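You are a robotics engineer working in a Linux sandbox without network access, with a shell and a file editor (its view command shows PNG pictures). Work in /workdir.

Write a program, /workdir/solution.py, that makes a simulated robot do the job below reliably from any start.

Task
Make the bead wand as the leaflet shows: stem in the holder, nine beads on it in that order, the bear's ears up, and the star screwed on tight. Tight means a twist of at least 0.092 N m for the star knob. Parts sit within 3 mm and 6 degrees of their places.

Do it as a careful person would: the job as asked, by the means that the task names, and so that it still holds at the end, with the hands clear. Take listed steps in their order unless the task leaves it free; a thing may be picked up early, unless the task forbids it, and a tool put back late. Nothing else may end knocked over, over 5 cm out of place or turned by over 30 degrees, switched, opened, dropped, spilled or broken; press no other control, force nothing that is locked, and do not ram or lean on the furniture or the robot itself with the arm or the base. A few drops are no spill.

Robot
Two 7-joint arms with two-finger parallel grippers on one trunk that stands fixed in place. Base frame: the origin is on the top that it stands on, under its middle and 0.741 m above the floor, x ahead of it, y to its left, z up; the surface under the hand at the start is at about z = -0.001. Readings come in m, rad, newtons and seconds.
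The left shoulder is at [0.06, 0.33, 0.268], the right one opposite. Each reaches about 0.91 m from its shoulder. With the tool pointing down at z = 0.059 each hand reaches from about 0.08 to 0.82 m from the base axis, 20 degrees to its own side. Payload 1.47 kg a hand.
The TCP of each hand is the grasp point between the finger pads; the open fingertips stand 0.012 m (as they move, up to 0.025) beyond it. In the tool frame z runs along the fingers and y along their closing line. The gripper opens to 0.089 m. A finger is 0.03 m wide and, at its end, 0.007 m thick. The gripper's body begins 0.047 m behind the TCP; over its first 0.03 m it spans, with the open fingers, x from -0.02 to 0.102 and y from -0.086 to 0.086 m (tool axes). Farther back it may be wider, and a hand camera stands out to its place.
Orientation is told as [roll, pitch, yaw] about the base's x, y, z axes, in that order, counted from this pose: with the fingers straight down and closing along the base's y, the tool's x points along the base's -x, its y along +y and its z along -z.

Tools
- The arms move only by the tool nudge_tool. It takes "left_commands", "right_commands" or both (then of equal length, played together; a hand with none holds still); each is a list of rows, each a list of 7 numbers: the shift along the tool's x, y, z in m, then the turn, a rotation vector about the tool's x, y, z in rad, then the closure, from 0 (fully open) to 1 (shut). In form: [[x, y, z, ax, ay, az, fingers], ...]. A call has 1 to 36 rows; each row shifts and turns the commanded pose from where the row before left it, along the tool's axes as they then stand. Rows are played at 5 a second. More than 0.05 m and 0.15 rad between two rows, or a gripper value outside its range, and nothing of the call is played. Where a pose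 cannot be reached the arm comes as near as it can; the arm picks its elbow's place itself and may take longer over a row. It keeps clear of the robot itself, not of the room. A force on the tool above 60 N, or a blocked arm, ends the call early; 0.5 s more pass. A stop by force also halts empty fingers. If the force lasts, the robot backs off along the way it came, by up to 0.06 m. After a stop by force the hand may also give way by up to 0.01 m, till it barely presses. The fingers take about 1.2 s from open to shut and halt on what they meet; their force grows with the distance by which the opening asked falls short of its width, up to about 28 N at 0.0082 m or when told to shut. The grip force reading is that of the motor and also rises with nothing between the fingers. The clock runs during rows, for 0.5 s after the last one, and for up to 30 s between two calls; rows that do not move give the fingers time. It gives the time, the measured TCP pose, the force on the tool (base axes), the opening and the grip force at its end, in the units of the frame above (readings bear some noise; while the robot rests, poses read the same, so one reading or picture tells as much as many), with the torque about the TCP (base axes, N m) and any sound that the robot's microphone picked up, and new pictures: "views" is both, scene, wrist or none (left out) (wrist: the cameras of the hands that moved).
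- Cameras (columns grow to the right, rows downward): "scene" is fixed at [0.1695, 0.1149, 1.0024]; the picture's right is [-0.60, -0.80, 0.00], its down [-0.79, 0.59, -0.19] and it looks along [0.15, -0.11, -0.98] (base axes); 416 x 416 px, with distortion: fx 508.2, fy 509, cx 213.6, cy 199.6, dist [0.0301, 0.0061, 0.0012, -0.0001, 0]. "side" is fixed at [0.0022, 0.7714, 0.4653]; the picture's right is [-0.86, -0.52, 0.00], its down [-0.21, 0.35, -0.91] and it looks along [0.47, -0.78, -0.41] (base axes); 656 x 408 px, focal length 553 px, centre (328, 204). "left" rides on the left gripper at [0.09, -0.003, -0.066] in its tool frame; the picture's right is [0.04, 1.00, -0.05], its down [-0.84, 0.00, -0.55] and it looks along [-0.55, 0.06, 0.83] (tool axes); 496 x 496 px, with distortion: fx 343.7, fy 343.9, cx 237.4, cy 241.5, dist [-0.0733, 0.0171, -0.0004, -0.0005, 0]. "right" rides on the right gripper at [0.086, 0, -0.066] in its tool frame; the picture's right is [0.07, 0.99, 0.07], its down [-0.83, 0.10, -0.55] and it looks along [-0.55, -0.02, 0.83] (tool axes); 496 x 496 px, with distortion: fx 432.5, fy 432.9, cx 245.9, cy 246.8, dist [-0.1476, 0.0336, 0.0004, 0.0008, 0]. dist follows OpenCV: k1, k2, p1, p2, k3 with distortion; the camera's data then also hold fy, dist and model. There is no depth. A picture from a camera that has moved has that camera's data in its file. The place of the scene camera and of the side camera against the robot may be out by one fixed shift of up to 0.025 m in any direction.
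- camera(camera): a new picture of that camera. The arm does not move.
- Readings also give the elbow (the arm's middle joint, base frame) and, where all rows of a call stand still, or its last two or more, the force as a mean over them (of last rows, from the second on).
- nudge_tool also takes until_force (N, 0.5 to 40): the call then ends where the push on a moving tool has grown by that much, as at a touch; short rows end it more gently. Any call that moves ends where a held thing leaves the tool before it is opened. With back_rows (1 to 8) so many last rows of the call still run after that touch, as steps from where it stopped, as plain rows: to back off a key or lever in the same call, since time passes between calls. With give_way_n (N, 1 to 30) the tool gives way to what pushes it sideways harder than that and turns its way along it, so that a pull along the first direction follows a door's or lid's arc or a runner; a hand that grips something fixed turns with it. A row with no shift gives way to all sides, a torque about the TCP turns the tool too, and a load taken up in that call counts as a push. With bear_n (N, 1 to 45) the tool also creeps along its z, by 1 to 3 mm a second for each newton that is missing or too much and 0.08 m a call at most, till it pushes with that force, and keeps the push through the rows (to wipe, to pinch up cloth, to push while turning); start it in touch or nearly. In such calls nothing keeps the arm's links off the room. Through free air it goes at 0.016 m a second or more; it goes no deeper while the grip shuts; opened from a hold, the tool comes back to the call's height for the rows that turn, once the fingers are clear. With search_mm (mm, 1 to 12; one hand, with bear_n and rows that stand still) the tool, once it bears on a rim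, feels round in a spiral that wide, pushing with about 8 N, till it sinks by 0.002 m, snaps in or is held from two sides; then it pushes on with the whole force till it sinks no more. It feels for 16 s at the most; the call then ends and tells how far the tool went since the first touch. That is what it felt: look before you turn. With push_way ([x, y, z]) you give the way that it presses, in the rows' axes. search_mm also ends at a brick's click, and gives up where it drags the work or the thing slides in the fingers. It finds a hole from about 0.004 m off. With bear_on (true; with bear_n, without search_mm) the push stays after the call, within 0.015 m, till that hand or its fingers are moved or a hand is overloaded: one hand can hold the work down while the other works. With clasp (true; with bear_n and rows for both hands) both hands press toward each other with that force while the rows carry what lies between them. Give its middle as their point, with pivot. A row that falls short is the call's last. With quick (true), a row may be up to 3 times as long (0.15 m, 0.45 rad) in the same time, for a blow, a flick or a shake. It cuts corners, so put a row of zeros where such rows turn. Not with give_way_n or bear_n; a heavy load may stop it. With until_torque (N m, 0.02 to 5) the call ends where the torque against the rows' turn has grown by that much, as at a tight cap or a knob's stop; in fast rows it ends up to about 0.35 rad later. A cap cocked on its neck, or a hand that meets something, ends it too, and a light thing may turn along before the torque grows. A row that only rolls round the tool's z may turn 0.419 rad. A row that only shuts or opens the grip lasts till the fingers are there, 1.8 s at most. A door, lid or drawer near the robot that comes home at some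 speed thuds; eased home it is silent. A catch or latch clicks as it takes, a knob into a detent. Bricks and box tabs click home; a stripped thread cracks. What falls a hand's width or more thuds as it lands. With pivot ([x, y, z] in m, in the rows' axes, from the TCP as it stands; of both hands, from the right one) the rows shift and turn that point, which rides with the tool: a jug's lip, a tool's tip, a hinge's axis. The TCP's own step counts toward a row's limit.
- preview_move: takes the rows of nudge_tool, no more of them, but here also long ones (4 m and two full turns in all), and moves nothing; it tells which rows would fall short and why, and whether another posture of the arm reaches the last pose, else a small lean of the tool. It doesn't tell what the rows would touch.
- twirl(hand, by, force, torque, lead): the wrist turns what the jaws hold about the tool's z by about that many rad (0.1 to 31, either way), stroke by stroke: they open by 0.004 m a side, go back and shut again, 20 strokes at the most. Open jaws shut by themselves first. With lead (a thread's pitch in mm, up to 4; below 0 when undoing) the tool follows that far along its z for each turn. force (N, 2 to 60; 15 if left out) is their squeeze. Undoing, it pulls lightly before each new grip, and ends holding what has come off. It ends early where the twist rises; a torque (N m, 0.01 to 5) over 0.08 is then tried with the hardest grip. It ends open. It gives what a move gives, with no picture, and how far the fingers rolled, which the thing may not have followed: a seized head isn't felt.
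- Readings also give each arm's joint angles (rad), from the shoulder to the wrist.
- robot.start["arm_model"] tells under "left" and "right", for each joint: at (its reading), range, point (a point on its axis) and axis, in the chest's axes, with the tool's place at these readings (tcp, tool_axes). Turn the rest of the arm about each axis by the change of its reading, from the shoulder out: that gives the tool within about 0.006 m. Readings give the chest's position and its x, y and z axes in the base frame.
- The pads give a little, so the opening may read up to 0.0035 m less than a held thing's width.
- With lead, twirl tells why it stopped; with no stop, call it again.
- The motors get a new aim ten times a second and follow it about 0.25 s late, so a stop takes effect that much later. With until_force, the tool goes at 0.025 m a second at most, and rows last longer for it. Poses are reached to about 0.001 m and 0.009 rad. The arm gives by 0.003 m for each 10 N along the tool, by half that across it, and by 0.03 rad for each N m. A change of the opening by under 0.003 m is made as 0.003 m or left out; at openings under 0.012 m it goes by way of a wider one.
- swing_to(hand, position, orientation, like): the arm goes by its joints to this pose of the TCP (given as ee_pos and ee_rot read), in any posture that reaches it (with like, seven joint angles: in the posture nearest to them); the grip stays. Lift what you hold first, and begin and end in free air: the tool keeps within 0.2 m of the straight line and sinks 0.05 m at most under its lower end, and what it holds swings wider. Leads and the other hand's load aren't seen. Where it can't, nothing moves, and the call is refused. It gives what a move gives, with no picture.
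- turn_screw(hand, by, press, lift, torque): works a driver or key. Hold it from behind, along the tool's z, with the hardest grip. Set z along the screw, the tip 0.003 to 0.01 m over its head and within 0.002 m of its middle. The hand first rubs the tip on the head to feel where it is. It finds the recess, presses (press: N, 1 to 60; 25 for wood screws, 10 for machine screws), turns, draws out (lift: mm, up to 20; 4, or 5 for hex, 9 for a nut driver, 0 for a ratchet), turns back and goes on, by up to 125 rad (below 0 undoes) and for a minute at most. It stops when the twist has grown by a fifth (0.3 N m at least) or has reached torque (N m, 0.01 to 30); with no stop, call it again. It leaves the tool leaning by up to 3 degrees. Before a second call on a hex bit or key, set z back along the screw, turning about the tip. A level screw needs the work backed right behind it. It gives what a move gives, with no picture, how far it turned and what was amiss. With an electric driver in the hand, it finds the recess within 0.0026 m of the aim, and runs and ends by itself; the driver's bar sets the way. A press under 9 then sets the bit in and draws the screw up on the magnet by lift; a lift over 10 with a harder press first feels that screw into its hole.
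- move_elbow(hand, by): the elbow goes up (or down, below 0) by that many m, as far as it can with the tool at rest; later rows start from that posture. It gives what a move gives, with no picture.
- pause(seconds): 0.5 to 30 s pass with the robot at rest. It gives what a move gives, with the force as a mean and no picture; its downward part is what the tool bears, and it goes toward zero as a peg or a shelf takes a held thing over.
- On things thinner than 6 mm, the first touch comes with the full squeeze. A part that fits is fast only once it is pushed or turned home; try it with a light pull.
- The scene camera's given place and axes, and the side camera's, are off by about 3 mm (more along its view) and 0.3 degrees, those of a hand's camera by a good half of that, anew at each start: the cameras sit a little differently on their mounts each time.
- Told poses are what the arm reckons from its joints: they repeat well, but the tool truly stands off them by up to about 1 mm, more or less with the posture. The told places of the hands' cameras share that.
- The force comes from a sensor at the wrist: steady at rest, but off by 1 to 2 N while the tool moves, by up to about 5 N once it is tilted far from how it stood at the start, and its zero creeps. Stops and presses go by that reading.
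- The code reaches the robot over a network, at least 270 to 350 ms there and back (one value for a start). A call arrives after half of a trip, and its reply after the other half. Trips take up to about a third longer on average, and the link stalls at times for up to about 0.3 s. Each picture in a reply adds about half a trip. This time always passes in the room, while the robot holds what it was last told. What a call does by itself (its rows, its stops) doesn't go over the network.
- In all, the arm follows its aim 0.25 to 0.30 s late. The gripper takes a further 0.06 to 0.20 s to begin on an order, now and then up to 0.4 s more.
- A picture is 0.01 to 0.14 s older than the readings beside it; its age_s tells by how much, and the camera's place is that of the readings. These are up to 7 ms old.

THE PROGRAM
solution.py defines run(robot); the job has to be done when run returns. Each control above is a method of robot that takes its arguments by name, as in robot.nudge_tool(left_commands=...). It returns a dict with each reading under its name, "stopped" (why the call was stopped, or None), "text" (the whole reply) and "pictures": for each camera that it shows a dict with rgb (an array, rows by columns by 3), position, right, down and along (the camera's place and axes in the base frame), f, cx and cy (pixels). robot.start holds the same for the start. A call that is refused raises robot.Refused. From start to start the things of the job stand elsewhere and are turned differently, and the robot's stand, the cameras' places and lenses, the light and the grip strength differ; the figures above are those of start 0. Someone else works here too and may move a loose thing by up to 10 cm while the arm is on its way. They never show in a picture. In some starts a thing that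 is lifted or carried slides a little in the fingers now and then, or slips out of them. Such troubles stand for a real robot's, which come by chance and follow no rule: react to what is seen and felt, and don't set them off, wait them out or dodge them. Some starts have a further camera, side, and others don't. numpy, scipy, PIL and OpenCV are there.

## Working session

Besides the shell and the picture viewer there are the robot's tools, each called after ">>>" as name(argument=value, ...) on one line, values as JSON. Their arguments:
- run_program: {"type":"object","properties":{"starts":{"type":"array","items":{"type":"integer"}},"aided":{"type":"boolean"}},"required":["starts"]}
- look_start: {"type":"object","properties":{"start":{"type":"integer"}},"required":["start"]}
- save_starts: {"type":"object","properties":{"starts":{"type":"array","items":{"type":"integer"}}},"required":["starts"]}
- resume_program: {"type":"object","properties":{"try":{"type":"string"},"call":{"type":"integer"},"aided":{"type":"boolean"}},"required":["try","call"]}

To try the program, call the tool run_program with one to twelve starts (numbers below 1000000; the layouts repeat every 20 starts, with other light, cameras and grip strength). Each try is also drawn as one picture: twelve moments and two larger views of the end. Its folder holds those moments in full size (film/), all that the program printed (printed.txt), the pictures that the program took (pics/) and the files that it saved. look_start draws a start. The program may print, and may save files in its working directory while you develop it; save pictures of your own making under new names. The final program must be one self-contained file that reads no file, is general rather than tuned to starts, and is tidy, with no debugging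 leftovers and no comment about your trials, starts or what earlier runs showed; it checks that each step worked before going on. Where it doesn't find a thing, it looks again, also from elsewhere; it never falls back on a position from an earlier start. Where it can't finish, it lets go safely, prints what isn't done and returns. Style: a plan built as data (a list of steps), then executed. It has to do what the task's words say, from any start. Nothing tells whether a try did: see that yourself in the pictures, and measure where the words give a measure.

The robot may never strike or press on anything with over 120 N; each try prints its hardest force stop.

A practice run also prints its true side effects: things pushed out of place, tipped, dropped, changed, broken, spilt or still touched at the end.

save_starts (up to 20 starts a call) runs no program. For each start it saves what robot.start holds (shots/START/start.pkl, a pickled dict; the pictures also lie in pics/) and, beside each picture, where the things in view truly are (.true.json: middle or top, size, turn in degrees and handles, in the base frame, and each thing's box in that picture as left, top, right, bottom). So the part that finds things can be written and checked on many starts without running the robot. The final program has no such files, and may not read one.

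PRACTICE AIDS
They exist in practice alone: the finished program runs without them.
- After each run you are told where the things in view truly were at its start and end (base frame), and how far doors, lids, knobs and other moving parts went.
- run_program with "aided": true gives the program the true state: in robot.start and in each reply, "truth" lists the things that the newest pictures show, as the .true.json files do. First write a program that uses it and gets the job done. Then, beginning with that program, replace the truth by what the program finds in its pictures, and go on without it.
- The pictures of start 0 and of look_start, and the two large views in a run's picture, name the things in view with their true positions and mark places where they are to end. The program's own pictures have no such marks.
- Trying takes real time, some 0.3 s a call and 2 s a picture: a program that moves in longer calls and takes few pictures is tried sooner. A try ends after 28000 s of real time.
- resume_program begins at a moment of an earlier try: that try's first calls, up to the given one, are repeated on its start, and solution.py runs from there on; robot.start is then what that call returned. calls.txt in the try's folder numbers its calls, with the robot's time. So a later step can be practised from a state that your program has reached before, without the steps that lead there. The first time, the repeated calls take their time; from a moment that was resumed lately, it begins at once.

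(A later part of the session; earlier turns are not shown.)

```bash
cd /workdir && cat src/70_job.py src/80_plan.py
```

```text
# ------------------------------------------------------------------------------------------------
# The work
# ------------------------------------------------------------------------------------------------

BEAD_LEAN = 0.8          # the camera looks down the bead's hole, and the rod has most room
LEANS = (0.8, 0.9, 0.65, 0.45, 0.2, -0.2, -0.44, -0.58)
DETOUR = 20.0            # cost of a grasp after which the thing has to be put down again
STAR_ARMS = np.array([0, 0, 0.31 * STAR_RADIUS])
STAR_WIDTH = 1.9 * STAR_RADIUS
WAND = ("holder", "stack", "rod")


def pinch(centre, axes, floor, width):
    """The pose with these axes in which the pads hold a point, with the fingers' lowest corner at `floor`."""
    rise, depth = axes[2, 0] + 1e-9, centre[2] - floor
    x = -np.sign(rise) * max(0.0, FINGER_HALF_WIDTH - (depth + 0.0015) / (2 * abs(rise)))
    corner_x, corner_z = -np.sign(rise) * (FINGER_HALF_WIDTH - FINGER_CORNER), fingertip(width) - FINGER_CORNER
    z = corner_z - (FINGER_CORNER - depth - rise * (corner_x - x)) / axes[2, 2]
    return pose_with((x, 0, z), centre, axes)


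def upright_lean(axis):
    """The lean of the tool at which a direction, given in the tool's axes, points up."""
    return np.arctan2(axis[0], -axis[2])


@dataclass
class Held:
    """A thing in a hand: its frame in the tool's axes, its width there, and the way it was taken by."""
    hand: str
    thing: Thing
    hold: Pose
    width: float
    way: Way


class Job:
    """The steps of the job. Each leaves the hands in free air, whether it works or not."""

    def __init__(self, robot):
        self.body = Body(robot)
        self.bench = Bench(self.body)
        self.room = self.body.room
        self.order = []
        self.held = None
        self.table_felt = self.tight = False

    def read_leaflet(self):
        self.order = self.bench.read_leaflet()

    def clear_hands(self):
        for hand in HANDS:
            self.body.park(hand)

    # Handling of any part

    def feel(self, hand, goal, force=3.0, step=0.0015):
        """Moves gently toward a pose, and tells how far above it the hand ended."""
        self.body.glide(hand, goal, step, until_force=force)
        return self.body.pose(hand).p[2] - goal.p[2]

    def close_on(self, way, thing, width, balls):
        """Shuts the fingers on a thing of about this width, whose bulk is given by balls in its own axes."""
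        body, hand = self.body, way.hand
        body.grip(hand, 0)
        if abs(body.opening(hand) - width) > 0.004:
            body.grip(hand, way.opening)
            raise Trouble(f"the fingers didn't close on the {thing.kind} part")
        hold = body.pose(hand).inverse() @ thing.frame
        self.held = Held(hand, thing, Pose(hold.p * (1, 0, 1), hold.R), body.opening(hand), way)
        body.load[hand] = np.column_stack([hold.out(balls[:, :3]), balls[:, 3]])

    def check_grip(self):
        if self.body.opening(self.held.hand) < self.held.width - 0.004:
            raise Trouble(f"the {self.held.thing.kind} part has slipped out of the fingers")

    def release(self):
        held, self.held = self.held, None
        self.body.load[held.hand] = np.zeros((0, 4))
        self.body.grip(held.hand, held.way.opening)

    def set_down(self, way):
        """Lowers the held thing from the way's first pose till it rests, and lets go of it."""
        free, down = way.poses[0], way.poses[-1]
        try:
            self.body.move(way.hand, down.shifted(UP * 0.025))
            self.feel(way.hand, down.shifted(-UP * 0.003), 2.0, 0.0012)
            self.release()
            self.body.move(way.hand, down.shifted(UP * 0.025))
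        finally:
            self.body.glide(way.hand, free)

    def let_go(self):
        """Puts what is still in the fingers back where it came from, or else on whatever is below."""
        held, body = self.held, self.body
        if held is None:
            return
        if body.opening(held.hand) < 0.003:
            self.bench.last_seen = body.pose(held.hand).p
            return self.release()
        try:
            self.set_down(body.begin([Way(held.hand, held.way.poses, held.width)], "put it back", REST))
        except Trouble:
            if self.held:
                here = body.aim[held.hand]
                self.feel(held.hand, here.shifted(UP * (self.room.table - here.p[2])), 2.0, 0.002)
                self.release()
                body.glide(held.hand, here)
        self.bench.last_seen = held.thing.place

    def grasps(self, thing):
        """The ways to take a bead or the star as it lies, each with the width that is gripped."""
        shape, scale, floor = thing.shape, self.bench.scale, self.room.table + 0.0012
        centre, width, leans = thing.place, 2 * shape.half_width * scale, LEANS
        if abs(thing.axis[2]) < 0.95:
            yaws = bearing(thing.axis) + bearings(2)
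            if shape is STAR:
                centre, width = thing.frame.out(STAR_ARMS * scale), STAR_WIDTH * scale
        else:
            yaws = bearing(thing.frame.R[:, 0]) + bearings({CUBE: 4, STAR: 2}.get(shape, 16))
            if shape is STAR:
                floor, leans = centre[2] - 0.008, [0.0]
        ways = []
        for hand, yaw, lean in itertools.product(HANDS, yaws, leans):
            grasp = pinch(centre, attitude(yaw, lean), floor, width)
            later = upright_lean(thing.axis @ grasp.R)
            if shape is STAR:
                cost = DETOUR * (not -0.75 < later < 1.15)
            else:
                later = wrap(later - BEAD_LEAN, 2 * np.pi if shape is BEAR else np.pi)
                cost = 8 * abs(later) + DETOUR * (not -0.65 < later < 0.4)
            free = grasp.shifted(UP * 0.055 + heading(yaw) * 0.02 * (lean > 0.5))
            ways.append(Way(hand, [free, grasp.shifted(UP * 0.025), grasp], width + 0.012, cost, width))
        return ways

    def take(self, kind):
        body, bench = self.body, self.bench
        thing = bench.find(kind)
        way = body.begin(self.grasps(thing), f"the {kind} part", [thing])
        seen = bench.confirm(bench.shoot(way.hand), thing)
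        grasp = seen.frame @ thing.frame.inverse() @ way.poses[-1]
        try:
            body.move(way.hand, grasp.shifted(UP * 0.025))
            if not self.table_felt:
                seen = self.feel_table(way.hand, grasp, seen)
            elif self.feel(way.hand, grasp, 3.0, 0.002) > 0.003:
                raise Trouble(f"the fingers met something beside the {kind} part")
            self.close_on(way, seen, way.note, np.array([[0, 0, 0, seen.shape.reach * bench.scale]]))
            del self.room.small[thing]
        finally:
            body.glide(way.hand, grasp.shifted(UP * 0.025))
            body.glide(way.hand, way.poses[0])
        self.check_grip()
        return self.held

    def feel_table(self, hand, grasp, thing):
        """Lets the fingertips touch the table beside a thing, and corrects the height of both."""
        higher = self.feel(hand, grasp.shifted(-UP * 0.006), 2.5, 0.0012) - 0.006 + 0.0012
        if higher > 0.004:
            raise Trouble(f"the fingers met something beside the {thing.kind} part")
        self.table_felt = True
        self.room.table += higher
        return Thing(thing.kind, thing.frame.shifted(UP * higher), thing.hue)

    def free_places(self, near):
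        grid = itertools.product(np.arange(-0.24, 0.2, 0.02), np.arange(-0.4, 0.41, 0.02), [0])
        places = self.bench.frame.out(list(grid))
        places[:, 2] = self.room.table
        room = self.room
        small = np.min([thing.distance(places) for thing in room.things()], 0)
        tall = np.min([thing.distance(places) for thing in [*room.things(room.small), room.small["rod"]]], 0)
        merit = np.minimum(small, 0.08) + np.minimum(tall, 0.16) - 0.1 * norm(places - near)
        merit[(small < 0.04) | (places[:, 0] < 0.15)] = -np.inf
        for _ in range(5):
            if np.isfinite(merit.max()):
                best = places[merit.argmax()]
                yield best
                merit[norm(places - best) < 0.07] = -np.inf

    def turn_over(self, held):
        """Puts the held thing down at a free place, upright or as near to that as the hand can turn it."""
        shape, scale = held.thing.shape, self.bench.scale
        lean = upright_lean(held.hold.R[:, 2])
        if shape is not STAR:
            lean = 0.85 if shape is BEAR and held.thing.axis[2] < 0.95 else upright_lean(held.way.poses[0].R[2])
        elif held.way.cost > DETOUR:
            lean = upright_lean(held.way.poses[0].R[2])
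        ways = []
        for (rank, place), yaw in itertools.product(enumerate(self.free_places(held.thing.place)), bearings(12)):
            axes = attitude(yaw, lean) @ held.hold.R
            frame = Pose(place - UP * scale * (np.vstack(shape.parts) @ axes[2]).min(), axes)
            down = frame @ held.hold.inverse()
            ways.append(Way(held.hand, [down.shifted(UP * 0.05), down], held.width, 0.5 * rank,
                            Thing(held.thing.kind, frame, held.thing.hue)))

        def helps(way):
            return self.body.weigh([grasp for grasp in self.grasps(way.note) if grasp.cost < DETOUR + 3], [])

        way = self.body.begin(ways, "a free place", [], helps)
        self.set_down(way)
        self.bench.add(way.note)

    # The stem

    def take_stem(self):
        body, bench, scale = self.body, self.bench, self.bench.scale
        thing = bench.find_stem()
        at = thing.frame.out(UP * 0.043 * scale)
        at[2] = max(at[2] - 0.005, self.room.table + FINGER_CORNER + 0.001)
        corner = (FINGER_HALF_WIDTH - FINGER_CORNER, 0, fingertip(0.014) - FINGER_CORNER)
        ways = []
        for hand, lean in itertools.product(HANDS, (-0.44, -0.36, -0.28)):
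            grasp = pose_with(corner, at, attitude(bearing(-thing.axis), lean))
            ways.append(Way(hand, [grasp.shifted(UP * 0.05), grasp], 0.03, 10 * (lean + 0.44)))
        way = body.begin(ways, "the stem", REST)
        seen, found = fit_stem([bench.shoot(way.hand)], thing.frame, thing.hue, scale)
        if found < 0.55 or norm(seen.p - thing.place) > 0.008:
            raise Trouble("the stem is no longer where it was")
        seen = seen.shifted(thing.axis * (thing.axis @ (thing.place - seen.p)))
        grasp = seen @ thing.frame.inverse() @ way.poses[-1]
        try:
            body.move(way.hand, grasp.shifted(UP * 0.025))
            if self.feel(way.hand, grasp, 3.0, 0.002) > 0.004:
                raise Trouble("the fingers met something beside the stem")
            self.close_on(way, Thing("stem", seen, thing.hue), 1.9 * HANDLE_RADIUS * scale,
                          chain(0 * UP, UP * STEM_LENGTH * scale, 0.006, 20))
            bench.stem = None
        finally:
            body.glide(way.hand, grasp.shifted(UP * 0.07))
        return self.held

    def measure_held_stem(self):
        held, scale = self.held, self.bench.scale
        self.check_grip()
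        along = unit(held.hold.R[:, 2] * (1, 0, 1))
        by_flats = self.body.opening(held.hand) < 1.83 * HANDLE_RADIUS * scale
        held.hold = Pose(held.hold.p, np.column_stack([EY, np.cross(along, EY), along]) @ turn(UP * by_flats * np.pi / 6))
        hold, found = fit_held_stem(self.bench.shoot(held.hand), held.hold, held.thing.hue, scale)
        if found < 0.5:
            raise Trouble("the stem sits badly in the fingers")
        held.hold = hold

    def seat_stem(self):
        body, bench = self.body, self.bench
        held = self.take_stem()
        self.measure_held_stem()
        ways = []
        for angle in bearings(6):
            mouth = bench.socket @ Pose(np.zeros(3), turn(UP * angle))
            pose = mouth @ held.hold.inverse()
            poses = [pose.shifted(UP * 0.03), pose.shifted(-UP * 0.014), pose.shifted(-0.06 * pose.R[:, 2])]
            ways.append(Way(held.hand, poses, held.width, note=mouth))
        way = body.begin(ways, "the holder", WAND)
        try:
            self.insert_stem(way.note)
        except Trouble:
            body.glide(held.hand, way.poses[0])
            raise
        self.release()
        try:
            body.move(held.hand, body.aim[held.hand].shifted(UP * 0.012))
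            body.grip(held.hand, 0)
            self.feel(held.hand, body.aim[held.hand].shifted(-UP * 0.014), 8.0, 0.001)
        finally:
            body.grip(held.hand, 0.04)
            body.glide(held.hand, way.poses[-1])

    def insert_stem(self, mouth):
        body, held = self.body, self.held
        for _ in range(3):
            self.measure_held_stem()
            pose = mouth @ held.hold.inverse()
            deep = pose.shifted(-UP * 0.014)
            body.move(held.hand, pose.shifted(UP * 0.01))
            if self.feel(held.hand, deep, 4.0) > 0.003:
                self.check_grip()
                body.play(held.hand, [np.zeros(6)] * 2, bear_n=6, search_mm=4, push_way=(-pose.R[2]).tolist())
            off = body.pose(held.hand).p - deep.p
            if off[2] < 0.003 and norm(level(off)) < 0.007:
                return
            body.move(held.hand, body.aim[held.hand].shifted(UP * (0.04 - off[2])))
        raise Trouble("the stem doesn't go into the holder")

    # The beads

    def measure_held_bead(self, picture):
        held = self.held
        self.check_grip()
        hold, found = fit_held_bead(picture, held.thing, held.hold, self.bench.scale)
        if found > 0.5:
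            held.hold = hold

    def travel_on_rod(self, held):
        """How far the hand can lower the bead: to just above the stack, or till the tip nears the gripper."""
        depths = np.arange(0, self.bench.tip[2] - self.bench.stack_top[2] - 0.003, 0.001)
        tip = held.hold.out(UP * (depths[:, None] - held.thing.shape.foot * self.bench.scale))
        balls = hand_balls(held.width)
        free = (norm(tip[:, None] - balls[:, :3]) - balls[:, 3]).min(1) > 0.004
        return depths[np.cumprod(free).astype(bool)].max()

    def thread_bead(self, number):
        body, bench = self.body, self.bench
        held = self.take(self.order[number])
        if held.way.cost > DETOUR:
            self.turn_over(held)
            held = self.take(self.order[number])
        if held.thing.shape is not BEAR and abs(wrap(upright_lean(held.hold.R[:, 2]) - BEAD_LEAN)) > np.pi / 2:
            held.hold = held.hold @ Pose(np.zeros(3), turn(EX * np.pi))
        self.measure_held_bead(bench.shoot(held.hand))
        ways = []
        for yaw in bearings(16):
            pose = self.bead_at(bench.tip, yaw)
            back = -unit(level(pose.R[:, 0]))
            poses = [pose.shifted(0.07 * back + 0.025 * UP), pose.shifted(0.03 * back + 0.015 * UP),
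                     pose.shifted(-UP * self.travel_on_rod(held))]
            ways.append(Way(held.hand, poses, held.width, note=yaw))
        way = body.begin(ways, "the rod", WAND)
        for offset in [np.zeros(3)] * 2 + list(0.002 * heading(bearings(4))):
            pictures = []
            for pose in way.poses[:2]:
                body.move(held.hand, pose)
                pictures.append(bench.shoot(held.hand))
            self.measure_held_bead(pictures[-1])
            if self.lower_bead(self.bead_at(bench.measure_tip(pictures) + offset, way.note)):
                return
        raise Trouble(f"the {held.thing.kind} bead doesn't go on the rod")

    def bead_at(self, tip, yaw):
        """The tool's pose when the held bead stands upright on the rod's tip."""
        return Pose(tip + UP * self.held.thing.shape.foot * self.bench.scale, turn(UP * yaw)) @ self.held.hold.inverse()

    def lower_bead(self, entry):
        """Takes the bead down the rod and lets go of it; False if the tip doesn't enter the hole."""
        body, hand, travel = self.body, self.held.hand, self.travel_on_rod(self.held)
        first = min(travel, 0.018)
        try:
            body.move(hand, entry.shifted(UP * 0.01))
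            if self.feel(hand, entry.shifted(-UP * first), 2.5) > first - 0.011:
                return False
            if travel > first + 0.003:
                self.feel(hand, entry.shifted(-UP * travel), 4.0, 0.004)
            self.release()
            return True
        finally:
            body.glide(hand, entry.shifted(UP * 0.02))

    def bead_sits(self, number):
        return self.bench.bead_sits(self.order[number])

    # The star

    def screw_star(self):
        body, bench = self.body, self.bench
        for _ in range(4):
            held = self.take("star")
            if held.thing.axis[2] > 0.95:
                break
            self.turn_over(held)
        else:
            raise Trouble("the star doesn't stand up")
        return held

    def star_sits(self):
        return True


# ------------------------------------------------------------------------------------------------
# The plan
# ------------------------------------------------------------------------------------------------

@dataclass
class Step:
    """Something to do, and a look that tells whether it is done; a step with none checks itself."""
    name: str
    action: object
    check: object = None
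    arguments: tuple = ()
    attempts: int = 6


def make_plan(job):
    return [Step("read the leaflet", job.read_leaflet, attempts=2),
            Step("find the holder", job.bench.find_holder, attempts=3),
            Step("look over the bench", job.bench.survey),
            Step("put the stem in the holder", job.seat_stem, job.bench.stem_stands),
            *(Step(f"thread bead {number + 1}", job.thread_bead, job.bead_sits, (number,))
              for number in range(len(BEAD_PANELS))),
            Step("screw the star on tight", job.screw_star, job.star_sits),
            Step("take the hands away", job.clear_hands)]


def attempt(name, action, *arguments):
    """Runs an action, and tells whether it went through."""
    try:
        return action(*arguments) is not False
    except Trouble as trouble:
        print(f"{name}: {trouble}")
        return False


def carry_out(job, step):
    for _ in range(step.attempts):
        done = attempt(step.name, step.action, *step.arguments)
        attempt("letting go", job.let_go)
        if attempt(step.name, step.check, *step.arguments) if step.check else done:
            return True
    return False


def run(robot):
    job = Job(robot)
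    plan = make_plan(job)
    for index, step in enumerate(plan):
        if not carry_out(job, step):
            attempt("taking the hands away", job.clear_hands)
            print("Not done: " + "; ".join(rest.name for rest in plan[index:]))
            return
    print("The bead wand is finished.")
```

```bash
cd /workdir && cat src/40_picture.py src/60_bench.py
```

```text
# ------------------------------------------------------------------------------------------------
# Pictures
# ------------------------------------------------------------------------------------------------

HUES = {"red": 2, "orange": 24, "brown": 22, "yellow": 47, "green": 147, "blue": 208, "purple": 261, "pink": 336}


class Picture:
    """A picture with its camera, its colours balanced so that the table is a grey of brightness 1."""

    def __init__(self, data, shift=0.0, grey=None):
        self.rgb = np.asarray(data["rgb"], np.float32)
        axes = turn(turn_vector(np.array([data["right"], data["down"], data["along"]], float).T))
        self.camera = Pose(np.array(data["position"], float) + axes @ np.broadcast_to(shift, 3), axes)
        self.focal = np.array([data["f"], data.get("fy", data["f"])], float)
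        self.centre = np.array([data["cx"], data["cy"]], float)
        self.distortion = np.array(data.get("dist", np.zeros(5)), float)
        self.size = np.array(self.rgb.shape[1::-1])
        coarse = self.rgb[::6, ::6].reshape(-1, 3)
        plain = coarse[(coarse.max(1) > 45) & (coarse.min(1) > 0.6 * coarse.max(1))]
        self.grey = np.median(plain if len(plain) else coarse, 0) + 1e-3
        balance = self.grey if grey is None else grey * self.grey.mean() / np.mean(grey)
        self.colour = (self.rgb / balance).astype(np.float32)
        smooth = cv2.GaussianBlur(self.colour, (0, 0), 0.8)
        self.hue, self.saturation, self.value = cv2.split(cv2.cvtColor(smooth, cv2.COLOR_RGB2HSV))
        self.light = self.colour @ np.float32([0.3, 0.59, 0.11])
        self.vivid = (self.saturation > 0.27) & (self.saturation * self.value > 0.2)
        self.hidden = np.zeros(self.light.shape, np.uint8)
        self.tool = None

    def depth(self, points):
        return self.camera.into(points)[..., 2]

    def pixel_size(self, point):
        return self.depth(point) / self.focal[0]

    def project(self, points):
        seen = self.camera.into(points)
        x, y = np.moveaxis(np.clip(seen[..., :2] / np.maximum(seen[..., 2:], 1e-3), -50, 50), -1, 0)
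        k1, k2, p1, p2, k3 = self.distortion
        r2 = np.minimum(x * x + y * y, 1.6)
        gain = 1 + r2 * (k1 + r2 * (k2 + r2 * k3))
        return self.centre + self.focal * np.stack([x * gain + 2 * p1 * x * y + p2 * (r2 + 2 * x * x),
                                                    y * gain + p1 * (r2 + 2 * y * y) + 2 * p2 * x * y], -1)

    def rays(self, pixels):
        pixels = np.asarray(pixels, float)
        flat = cv2.undistortPointsIter(((pixels - self.centre) / self.focal).reshape(-1, 1, 2), np.eye(3),
                                       self.distortion, None, None, (cv2.TERM_CRITERIA_COUNT, 12, 0))[:, 0]
        return unit(np.column_stack([flat, np.ones(len(flat))]) @ self.camera.R.T).reshape(*pixels.shape[:-1], 3)

    def on_plane(self, pixels, point, normal=UP):
        rays = self.rays(pixels)
        return self.camera.p + rays * ((point - self.camera.p) @ normal / (rays @ normal))[..., None]

    def inside(self, pixels, border=0):
        return np.all((pixels >= border) & (pixels <= self.size - 1 - border), -1)

    def tinted(self, hue, within):
        return self.vivid & (np.abs(wrap(self.hue - hue, 360)) < within)

    def tint(self, hue):
        """How strongly each pixel has this hue, whether lit or in shade."""
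        pure = cv2.cvtColor(np.float32([[[hue % 360, 1, 1]]]), cv2.COLOR_HSV2RGB)[0, 0]
        chroma = self.colour - self.colour.mean(2, keepdims=True)
        along = chroma @ unit(pure - pure.mean())
        across = np.sqrt(np.maximum((chroma ** 2).sum(2) - along ** 2, 0))
        return 2 * np.maximum(along - 0.6 * across, 0) / (self.colour.mean(2) + 0.6)

    def cover(self, points, grow=0):
        """The pixels that the hull of these points covers."""
        mask, points = np.zeros_like(self.hidden), points[self.depth(points) > 0.005]
        if len(points):
            hull = cv2.convexHull(np.round(self.project(points)).astype(np.int32))
            cv2.fillConvexPoly(mask, hull, 1)
            cv2.polylines(mask, [hull], True, 1, 1 + 2 * grow)
        return mask

    def hide(self, points, grow=0):
        """Marks the hull of these points as a part of the picture that is not to be read."""
        self.hidden |= self.cover(points, grow)

    def hide_balls(self, balls):
        for ball in balls[self.depth(balls[:, :3]) > balls[:, 3]]:
            self.hide(ring(ball[:3], unit(ball[:3] - self.camera.p), ball[3], 12))

    def clear(self, pixels, border=2):
        return self.inside(pixels, border) & (sample(self.hidden, pixels) == 0)


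def sample(image, pixels):
    if image.ndim == 3:
        return np.stack([sample(image[..., i], pixels) for i in range(image.shape[2])], -1)
    values = ndimage.map_coordinates(image, pixels.reshape(-1, 2).T[::-1], float, order=1, mode="nearest")
    return values.reshape(pixels.shape[:-1])


def walk_round(corners):
    """Even steps round a convex polygon: the side of each, how far along it, and the outward normal."""
    sides = np.roll(corners, -1, 0) - corners
    run = np.r_[0, np.cumsum(norm(sides) + 1e-6)]
    marks = np.linspace(0, run[-1], int(np.clip(run[-1] / 2, 12, 200)), endpoint=False)
    side = np.searchsorted(run, marks, "right") - 1
    return side, ((marks - run[side]) / np.diff(run)[side])[:, None], unit(sides[side][:, ::-1] * (1, -1))


def outline(picture, frame, parts):
    """Points on the outline of a thing made of convex parts, in its own axes, and the normals there."""
    spots = [picture.project(frame.out(part)).astype(np.float32) for part in parts]
    hulls = [cv2.convexHull(pixels, returnPoints=False)[:, 0] for pixels in spots]
    points, normals = [], []
    for index, (part, pixels, hull) in enumerate(zip(parts, spots, hulls)):
        side, share, outward = walk_round(pixels[hull].astype(float))
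        on = part[hull[side]] * (1 - share) + part[np.roll(hull, -1)[side]] * share
        seen = picture.project(frame.out(on))
        kept = picture.clear(seen)
        for other in set(range(len(parts))) - {index}:
            kept &= [cv2.pointPolygonTest(spots[other][hulls[other]], tuple(at), True) < -0.5 for at in seen]
        points.append(on[kept])
        normals.append(outward[kept])
    return np.vstack(points), np.vstack(normals)


def edges_near(image, pixels, normals, reach, contrast):
    """How far out along each normal the nearest strong edge lies, and a weight for it."""
    steps = np.arange(-reach - 1, reach + 1.01, 0.5)
    profile = sample(image, pixels[:, None] + steps[:, None] * normals[:, None])
    fall = (profile[:, :-4] - profile[:, 4:]) / 2
    fall = norm(fall) if image.ndim == 3 else np.maximum(fall, 0)
    peak = np.argmax(fall * (1 - 0.3 * (steps[2:-2] / reach) ** 2), 1)
    crest = fall ** 3 * (np.abs(np.arange(fall.shape[1]) - peak[:, None]) <= 3) + 1e-12
    return crest @ steps[2:-2] / crest.sum(1), np.minimum(fall[np.arange(len(peak)), peak] / contrast, 1) ** 2


def fit_outlines(views, place, guess, leeway, reaches=(6, 4, 2.5, 2), contrast=0.04, bleed=0.0):
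    """Moves a thing until its outlines lie on the edges seen.

    Each view is a picture, an image, and the parts that make an outline. A plain image falls off outward
    across the outline; one in colour just changes there. place(values) is the thing's frame, and edges
    may all lie about `bleed` pixels too far out. Gives the values, and the share of the outlines found.
    """
    guess, leeway = np.r_[guess, 0.0], np.r_[leeway, bleed]
    change, found = np.zeros(len(guess)), 0.0
    for reach in reaches:
        frame, edges = place((guess + change * leeway)[:-1]), []
        for picture, image, parts in views:
            points, normals = outline(picture, frame, parts)
            pixels = picture.project(frame.out(points))
            offset, weight = edges_near(image, pixels, normals, reach, contrast)
            edges.append((picture, points, normals, (pixels * normals).sum(1) + offset, weight))
        weights = np.concatenate([edge[-1] for edge in edges])
        if len(weights) < 10:
            return guess[:-1], 0.0

        def misses(change):
            values = guess + change * leeway
            frame = place(values[:-1])
            return values[-1] + np.concatenate([(picture.project(frame.out(points)) * normals).sum(1) - goal
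                                                for picture, points, normals, goal, _ in edges])

        change = optimize.least_squares(lambda change: np.r_[misses(change) * weights, np.tile(change / 4, 16)],
                                        change, loss="cauchy", f_scale=reach / 4, max_nfev=20).x
        found = np.mean((np.abs(misses(change)) < 1.2) & (weights > 0.3))
    return (guess + change * leeway)[:-1], found


def slab(corners, low, high):
    """A prism over corners (x, y) from one z to another."""
    return np.array([(x, y, z) for x, y in corners for z in (low, high)])


def finger_parts(opening):
    """Pad, blade and back of both fingers, in tool axes."""
    half, tip = opening / 2, fingertip(opening)
    arc = np.linspace(0, np.pi / 2, 4)
    parts = []
    for side in (-1, 1):
        for width, end, corner, inner, outer in ((0.014, tip - 0.0012, 0.003, 0, 0.002),
                                                 (FINGER_HALF_WIDTH, tip, FINGER_CORNER, 0.002, 0.007),
                                                 (0.01, tip - 0.0067, 0.006, 0.007, 0.0125)):
            rounded = np.column_stack([width - corner + corner * np.cos(arc), end - corner + corner * np.sin(arc)])
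            edge = np.vstack([rounded, (width, tip - 0.04)])
            parts.append(slab([*edge, *edge * (-1, 1)], side * (half + inner), side * (half + outer))[:, [0, 2, 1]])
    return parts


def camera_shift(data, mount):
    """How far a hand's camera truly sits from its given place, in its own axes, from the open fingers."""
    picture = Picture(data)
    picture.camera = mount
    tip = fingertip(FULL_OPENING)
    picture.hide(slab(itertools.product((-0.03, 0.016), (-0.1, 0.1)), tip - 0.05, tip - 0.03))
    moved, found = fit_outlines([(picture, -np.sqrt(picture.light), finger_parts(FULL_OPENING))],
                                lambda p: Pose(p, np.eye(3)), np.zeros(3), [0.004] * 3, (14, 10, 6, 3, 2, 2))
    return found, -moved @ mount.R


# ------------------------------------------------------------------------------------------------
# The bench. Its axes: x away from the robot and y to the left, from the foot of the holder.
# ------------------------------------------------------------------------------------------------

SIGHT = unit((0, -0.15, 1))
HOLDER_TO_LEAFLET = 0.16
BACK_WALL = 0.37
SIDE_WALL = -0.585
REST_SPOT = (0.07, 0.2)
SURVEY = [(-0.08, 0.0), (-0.02, 0.26), (-0.2, 0.08), (-0.14, -0.22), (0.06, -0.3)]
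WIDER_SURVEY = [(0.1, 0.0), (0.12, 0.36), (-0.14, 0.4), (-0.25, -0.1), (-0.1, -0.42), (0.2, -0.38)]


class Bench:
    """What is known of the things on the bench, and the looks by which it is learnt."""

    def __init__(self, body):
        self.body, self.room = body, body.room
        self.first_pictures = body.robot.start["pictures"]
        self.mounts = {hand: body.arms[hand].tool.inverse() @ Picture(self.first_pictures[hand]).camera
                       for hand in HANDS}
        self.shifts = {hand: camera_shift(self.first_pictures[hand], self.mounts[hand]) for hand in HANDS}
        self.greys = {hand: [] for hand in HANDS}
        self.scale = 1.1
        self.leaflet = self.frame = self.socket = self.rest = self.stem = None
        self.tips = []

    def shoot(self, hand):
        """A picture from a hand, with the robot's own parts marked as hidden."""
        body, opening = self.body, self.body.opening(hand)
        data = body.robot.camera(camera=hand)["pictures"][hand]
        if opening > FULL_OPENING - 0.001:
            self.greys[hand].append(unit(Picture(data).grey))
            if self.shifts[hand][0] < 0.8:
                self.shifts[hand] = camera_shift(data, self.mounts[hand])
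        shift = self.shifts[hand][1]
        picture = Picture(data, shift, np.median(self.greys[hand], 0) if self.greys[hand] else None)
        picture.tool = picture.camera @ Pose(-shift, np.eye(3)) @ self.mounts[hand].inverse()
        for part in finger_parts(opening):
            picture.hide(picture.tool.out(part), 1)
        knuckles = hand_balls(opening)[-6:]
        picture.hide_balls(np.column_stack([picture.tool.out(knuckles[:, :3]), 0.8 * knuckles[:, 3]]))
        other = OTHER[hand]
        picture.hide_balls(np.hstack(body.shape(other, body.posture(other), body.opening(other)))[0])
        return picture

    def look(self, target, distance, directions, hands=HANDS):
        """Takes a picture of a place from one of these directions, the earlier ones preferred."""
        ways = []
        for rank, toward in enumerate(directions):
            line = chain(target + 0.03 * toward, target + distance * toward, 0.012, 12)[None]
            if self.room.gap(line, [*self.room.large.values(), *self.room.trunk, *self.room.columns])[0] < 0:
                continue
            for hand, yaw in itertools.product(hands, bearings(12)):
                mount = self.mounts[hand]
                axes = turn_onto(attitude(yaw) @ mount.R @ SIGHT, -toward) @ attitude(yaw)
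                ways.append(Way(hand, [pose_with(mount.out(SIGHT * distance), target, axes)], FULL_OPENING,
                                rank / len(directions) + 2 * (1 + axes[2, 2])))
        return self.shoot(self.body.begin(ways, "a place to look from").hand)

    def overlook(self, target, distance=0.36, hands=HANDS):
        directions = [UP, *(slanted(angle, slant) for slant in (0.25, 0.5) for angle in bearings(6))]
        return self.look(target, distance, directions, hands)

    def look_twice(self, target, distance, angle):
        """Two pictures of a place, from about this bearing and from the opposite one."""
        return [self.look(target, distance, [slanted(side + off, 0.45) for off in (0, -0.4, 0.4, -0.8, 0.8)])
                for side in (angle, angle + np.pi)]

    def place_bench(self, foot, yaw):
        self.frame = Pose(foot, turn(UP * yaw))
        self.room.table = foot[2]
        ahead, left, _ = self.frame.R.T
        self.room.large["back wall"] = Solid(np.array([-ahead]), self.frame.out([EX * BACK_WALL]))
        self.room.large["side wall"] = Solid(np.array([left]), self.frame.out([EY * SIDE_WALL]))
        self.room.large["tubs"] = box(self.frame, (BACK_WALL - 0.14, -1, -1), (1, 1, 0.075))
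        self.room.large["leaflet"] = leaflet_solid(self.leaflet, foot[2])

    def place_leaflet(self, stand):
        self.leaflet = stand
        self.place_bench(np.r_[stand[:2], -0.005] - HOLDER_TO_LEAFLET * heading(stand[2]), stand[2])

    def read_leaflet(self):
        """The kinds of the nine beads, from the lowest up."""
        marks, stand = max((find_leaflet(Picture(data), -0.005) for data in self.first_pictures.values()),
                           key=lambda found: found[0])
        if marks >= 6:
            self.place_leaflet(stand)
            self.body.choose_rests()
        votes = [[] for _ in BEAD_PANELS]
        for aside, slant in ((0, 0.8), (0.3, 0.7), (-0.3, 0.7), (0.5, 0.9), (-0.5, 0.9), (0, 0.5)):
            if self.leaflet is None:
                target, yaw = heading(aside) * 0.55 + UP * 0.2, aside
            else:
                target, yaw = on_leaflet(self.leaflet, BEAD_PANELS.mean(0), self.room.table), self.leaflet[2] - aside
            picture = self.look(target, 0.42, [slanted(yaw + np.pi + off, slant) for off in (0, -0.3, 0.3)])
            marks, stand = find_leaflet(picture, -0.005)
            if marks < 7:
                continue
            self.place_leaflet(stand)
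            for seen, panel in zip(votes, BEAD_PANELS):
                seen += filter(None, [read_panel(picture, stand, panel, self.room.table)])
            order = [max(seen, key=seen.count, default=None) for seen in votes]
            if all(seen.count(kind) > max(1, len(seen) / 2) for seen, kind in zip(votes, order)):
                self.body.choose_rests()
                return order
        raise Trouble("the leaflet can't be read")

    def find_holder(self):
        """Measures the socket, and from it the table's height and the kit's scale."""
        for spot in ((0, 0, 0), (-0.03, 0.1, 0), (-0.03, -0.1, 0)):
            near = self.frame.out(spot)
            sure, foot, scale = spot_holder(self.masked(self.overlook(near, 0.32)), near, 0.09)
            if sure < 0.35:
                continue
            mouth, corners, scale, found = fit_holder(self.look_twice(foot + UP * 0.03, 0.2, np.pi / 2), foot, scale)
            if found > 0.5:
                self.socket, self.scale = Pose(mouth, turn(UP * corners)), scale
                self.place_bench(mouth - UP * HOLDER_HEIGHT * scale,
                                 self.leaflet[2] + wrap(corners - self.leaflet[2], np.pi / 3))
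                self.room.small["holder"] = Post(mouth, BOSS_RADIUS * scale)
                self.room.small["flange"] = Post(self.frame.p + UP * FLANGE_HEIGHT * scale, FLANGE_RADIUS * scale)
                return
        raise Trouble("the holder isn't to be seen")

    def find_stem(self):
        """The stem where it lies, on its rest or on the table."""
        for spot in [REST_SPOT, *SURVEY, *WIDER_SURVEY]:
            try:
                self.stem = None
                seen = spot_stem(self.masked(self.overlook(self.frame.out((*spot, 0)))), self.room.table)
                if seen is None:
                    continue
                pictures = self.look_twice(seen[0].out(UP * 0.04), 0.2, bearing(seen[0].R[:, 0]))
            except Trouble:
                continue
            stem, found = fit_stem(pictures, *seen, self.scale, 0.02)
            if found > 0.6:
                on_rest = stem.p[2] - self.room.table > 0.7 * REST_HEIGHT * self.scale
                stem.p[2] = self.room.table + self.scale * (REST_HEIGHT if on_rest else 0.87 * HANDLE_RADIUS)
                self.stem = stem
                if on_rest and not self.rest:
                    self.rest = stem
                    self.room.small.update({part: box(stem, *np.multiply(part, self.scale)) for part in REST})
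                for picture in pictures:
                    self.take_in(picture)
                return Thing("stem", stem, seen[1])
        raise Trouble("the stem isn't to be seen")

    def masked(self, picture):
        """Hides what could be taken for a bead: the leaflet, the holder, the stem and its rest."""
        spots = list(itertools.product(np.linspace(-0.52, 0.52, 9), np.linspace(0, LEAFLET_HEIGHT + 0.02, 9)))
        picture.hide(on_leaflet(self.leaflet, spots, self.room.table))
        if self.socket:
            top = STEM_LENGTH if self.tips else HOLDER_HEIGHT
            picture.hide(self.frame.out(self.scale * lathe((BOSS_RADIUS, 0), (BOSS_RADIUS, top / 2),
                                                           (BOSS_RADIUS, top))), 1)
        if self.stem:
            picture.hide(self.stem.out(self.scale * HANDLE), 2)
        for corners in REST if self.rest else ():
            part = self.scale * np.array(list(itertools.product(*zip(*corners))))
            part[:, 1] = np.maximum(part[:, 1], -REST_HEIGHT * self.scale)
            picture.vivid &= ~(picture.cover(self.rest.out(part), 2).astype(bool) & picture.tinted(30, 28))
        return picture

    def take_in(self, picture):
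        """Brings the list of things up to date from a picture, and gives those that it shows."""
        seen = [thing for thing in spot_things(self.masked(picture), self.room.table, self.scale)
                if thing.place[0] > -0.02 and norm(thing.place - self.frame.p) < 0.56
                and min(body.distance(thing.place) for body in self.room.things(self.room.small)) > 0]
        for thing in self.things:
            rim = ring(thing.place, UP, 1.3 * thing.shape.reach * self.scale, 8)
            in_view = picture.clear(picture.project(rim)).all() and unit(picture.camera.p - thing.place)[2] > 0.75
            if in_view or any(norm(thing.place - other.place) < 0.012 for other in seen):
                self.room.small.pop(thing)
        for thing in seen:
            self.add(thing)
        return seen

    @property
    def things(self):
        return [thing for thing in self.room.small if isinstance(thing, Thing)]

    def add(self, thing):
        self.room.small[thing] = Post(thing.place + UP * (thing.place[2] - self.room.table),
                                      thing.shape.reach * self.scale)
        return thing

    def survey(self, spots=SURVEY):
        for spot in spots:
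            try:
                self.take_in(self.overlook(self.frame.out((*spot, 0))))
            except Trouble:
                continue

    @staticmethod
    def nearest(things, kind, place):
        return min((thing for thing in things if thing.kind == kind), key=lambda thing: norm(thing.place - place),
                   default=None)

    def find(self, kind):
        """Looks for a thing of this kind: where one was last seen, round there, then all over the bench."""
        places = [self.frame.out((*spot, 0)) for spot in (*SURVEY, *WIDER_SURVEY)]
        for _ in range(30):
            known = self.nearest(self.things, kind, self.frame.p)
            try:
                if known:
                    del self.room.small[known]
                    places.insert(0, known.place)
                    thing = self.examine(kind, known.place)
                    if thing:
                        return thing
                elif places:
                    self.take_in(self.overlook(places.pop(0)))
            except Trouble:
                continue
        raise Trouble(f"no {kind} part is to be seen")

    def examine(self, kind, near):
        """Looks closely at a thing of this kind near a place, to tell just how it lies; None if there is none."""
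        picture = self.overlook(near, 0.21)
        rough = self.nearest(self.take_in(picture), kind, near)
        if rough is None or norm(level(rough.place - near)) > 0.04:
            return None
        del self.room.small[rough]
        thing, found = fit_thing(picture, rough, self.room.table, self.scale, stances(rough.shape))
        if found < 0.5:
            return None
        return self.add(thing)

    def confirm(self, picture, thing):
        """The thing as this picture shows it, if it still lies as it did."""
        stance = (thing.frame.R, (thing.place[2] - self.room.table) / self.scale)
        seen, found = fit_thing(picture, thing, self.room.table, self.scale, [stance])
        turned = thing.shape in (CUBE, STAR) and seen.frame.R[:, 0] @ thing.frame.R[:, 0] < 0.98
        if found < 0.55 or norm(seen.place - thing.place) > 0.005 or turned:
            raise Trouble(f"the {thing.kind} part is no longer where it was")
        return seen if thing.shape in (CUBE, STAR) else Thing(thing.kind, Pose(seen.place, thing.frame.R), thing.hue)

    def measure_tip(self, pictures):
        """The rod's tip as these pictures from one hand show it."""
        sights = [(picture.camera.p, spot_tip(picture, self.tip)) for picture in pictures]
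        sights = [sight for sight in sights if sight[1] is not None]
        if len(sights) > 1:
            point, miss = meet(*zip(*sights))
            if miss < 0.0005 and abs(point[2] - self.tip[2]) < 0.007:
                self.tips.append(point)
        if not sights:
            return self.tip
        origin, ray = sights[-1]
        return origin + ray * (self.tip[2] - origin[2]) / ray[2]

    @property
    def tip(self):
        return np.median(self.tips, 0)

    def look_at_wand(self, target, slant=0.7):
        return self.look(target, 0.2, [slanted(angle, slant) for angle in self.body.chance.permutation(bearings(8))])

    def stem_stands(self):
        """Whether the stem stands in the holder, right down."""
        foot = self.socket.shifted(-UP * SOCKET_DEPTH * self.scale)
        self.room.small["rod"] = Post(foot.p + UP * (STEM_LENGTH + SOCKET_DEPTH) * self.scale, 0.008)
        picture = self.look_at_wand(foot.p + UP * 0.05)
        if not shows_colour(picture, "pink", foot.p + UP * 0.04 * self.scale, HANDLE_RADIUS):
            del self.room.small["rod"]
            return False
        place, found = fit_outlines([(picture, picture.tint(48), [COLLAR * self.scale])], lambda p: Pose(p, foot.R),
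                                    foot.p, [0.001, 0.001, 0.01], (10, 6, 3, 2), bleed=1)
        if found < 0.5 or norm(place - foot.p) > 0.006:
            return False
        self.tips = [foot.p + UP * STEM_LENGTH * self.scale]
        self.room.small["rod"] = Post(self.tip, 0.005)
        self.stack_up(foot.p + UP * SHOULDER * self.scale, HANDLE_RADIUS)
        return True

    def stack_up(self, top, radius):
        below = self.room.small.get("stack", Post(top, 0.0))
        self.room.small["stack"] = Post(top, max(radius * self.scale, below.radius))

    @property
    def stack_top(self):
        return self.room.small["stack"].top

    def bead_sits(self, kind):
        """Whether a bead of this kind now lies on top of the stack."""
        shape = SHAPES[kind]
        half = UP * shape.foot * self.scale
        picture = self.look_at_wand(self.stack_top + half, 0.5)
        if not shows_colour(picture, kind, self.stack_top + half, shape.half_width * self.scale):
            return False
        self.stack_up(self.stack_top + 2 * half, shape.reach)
        return True
```

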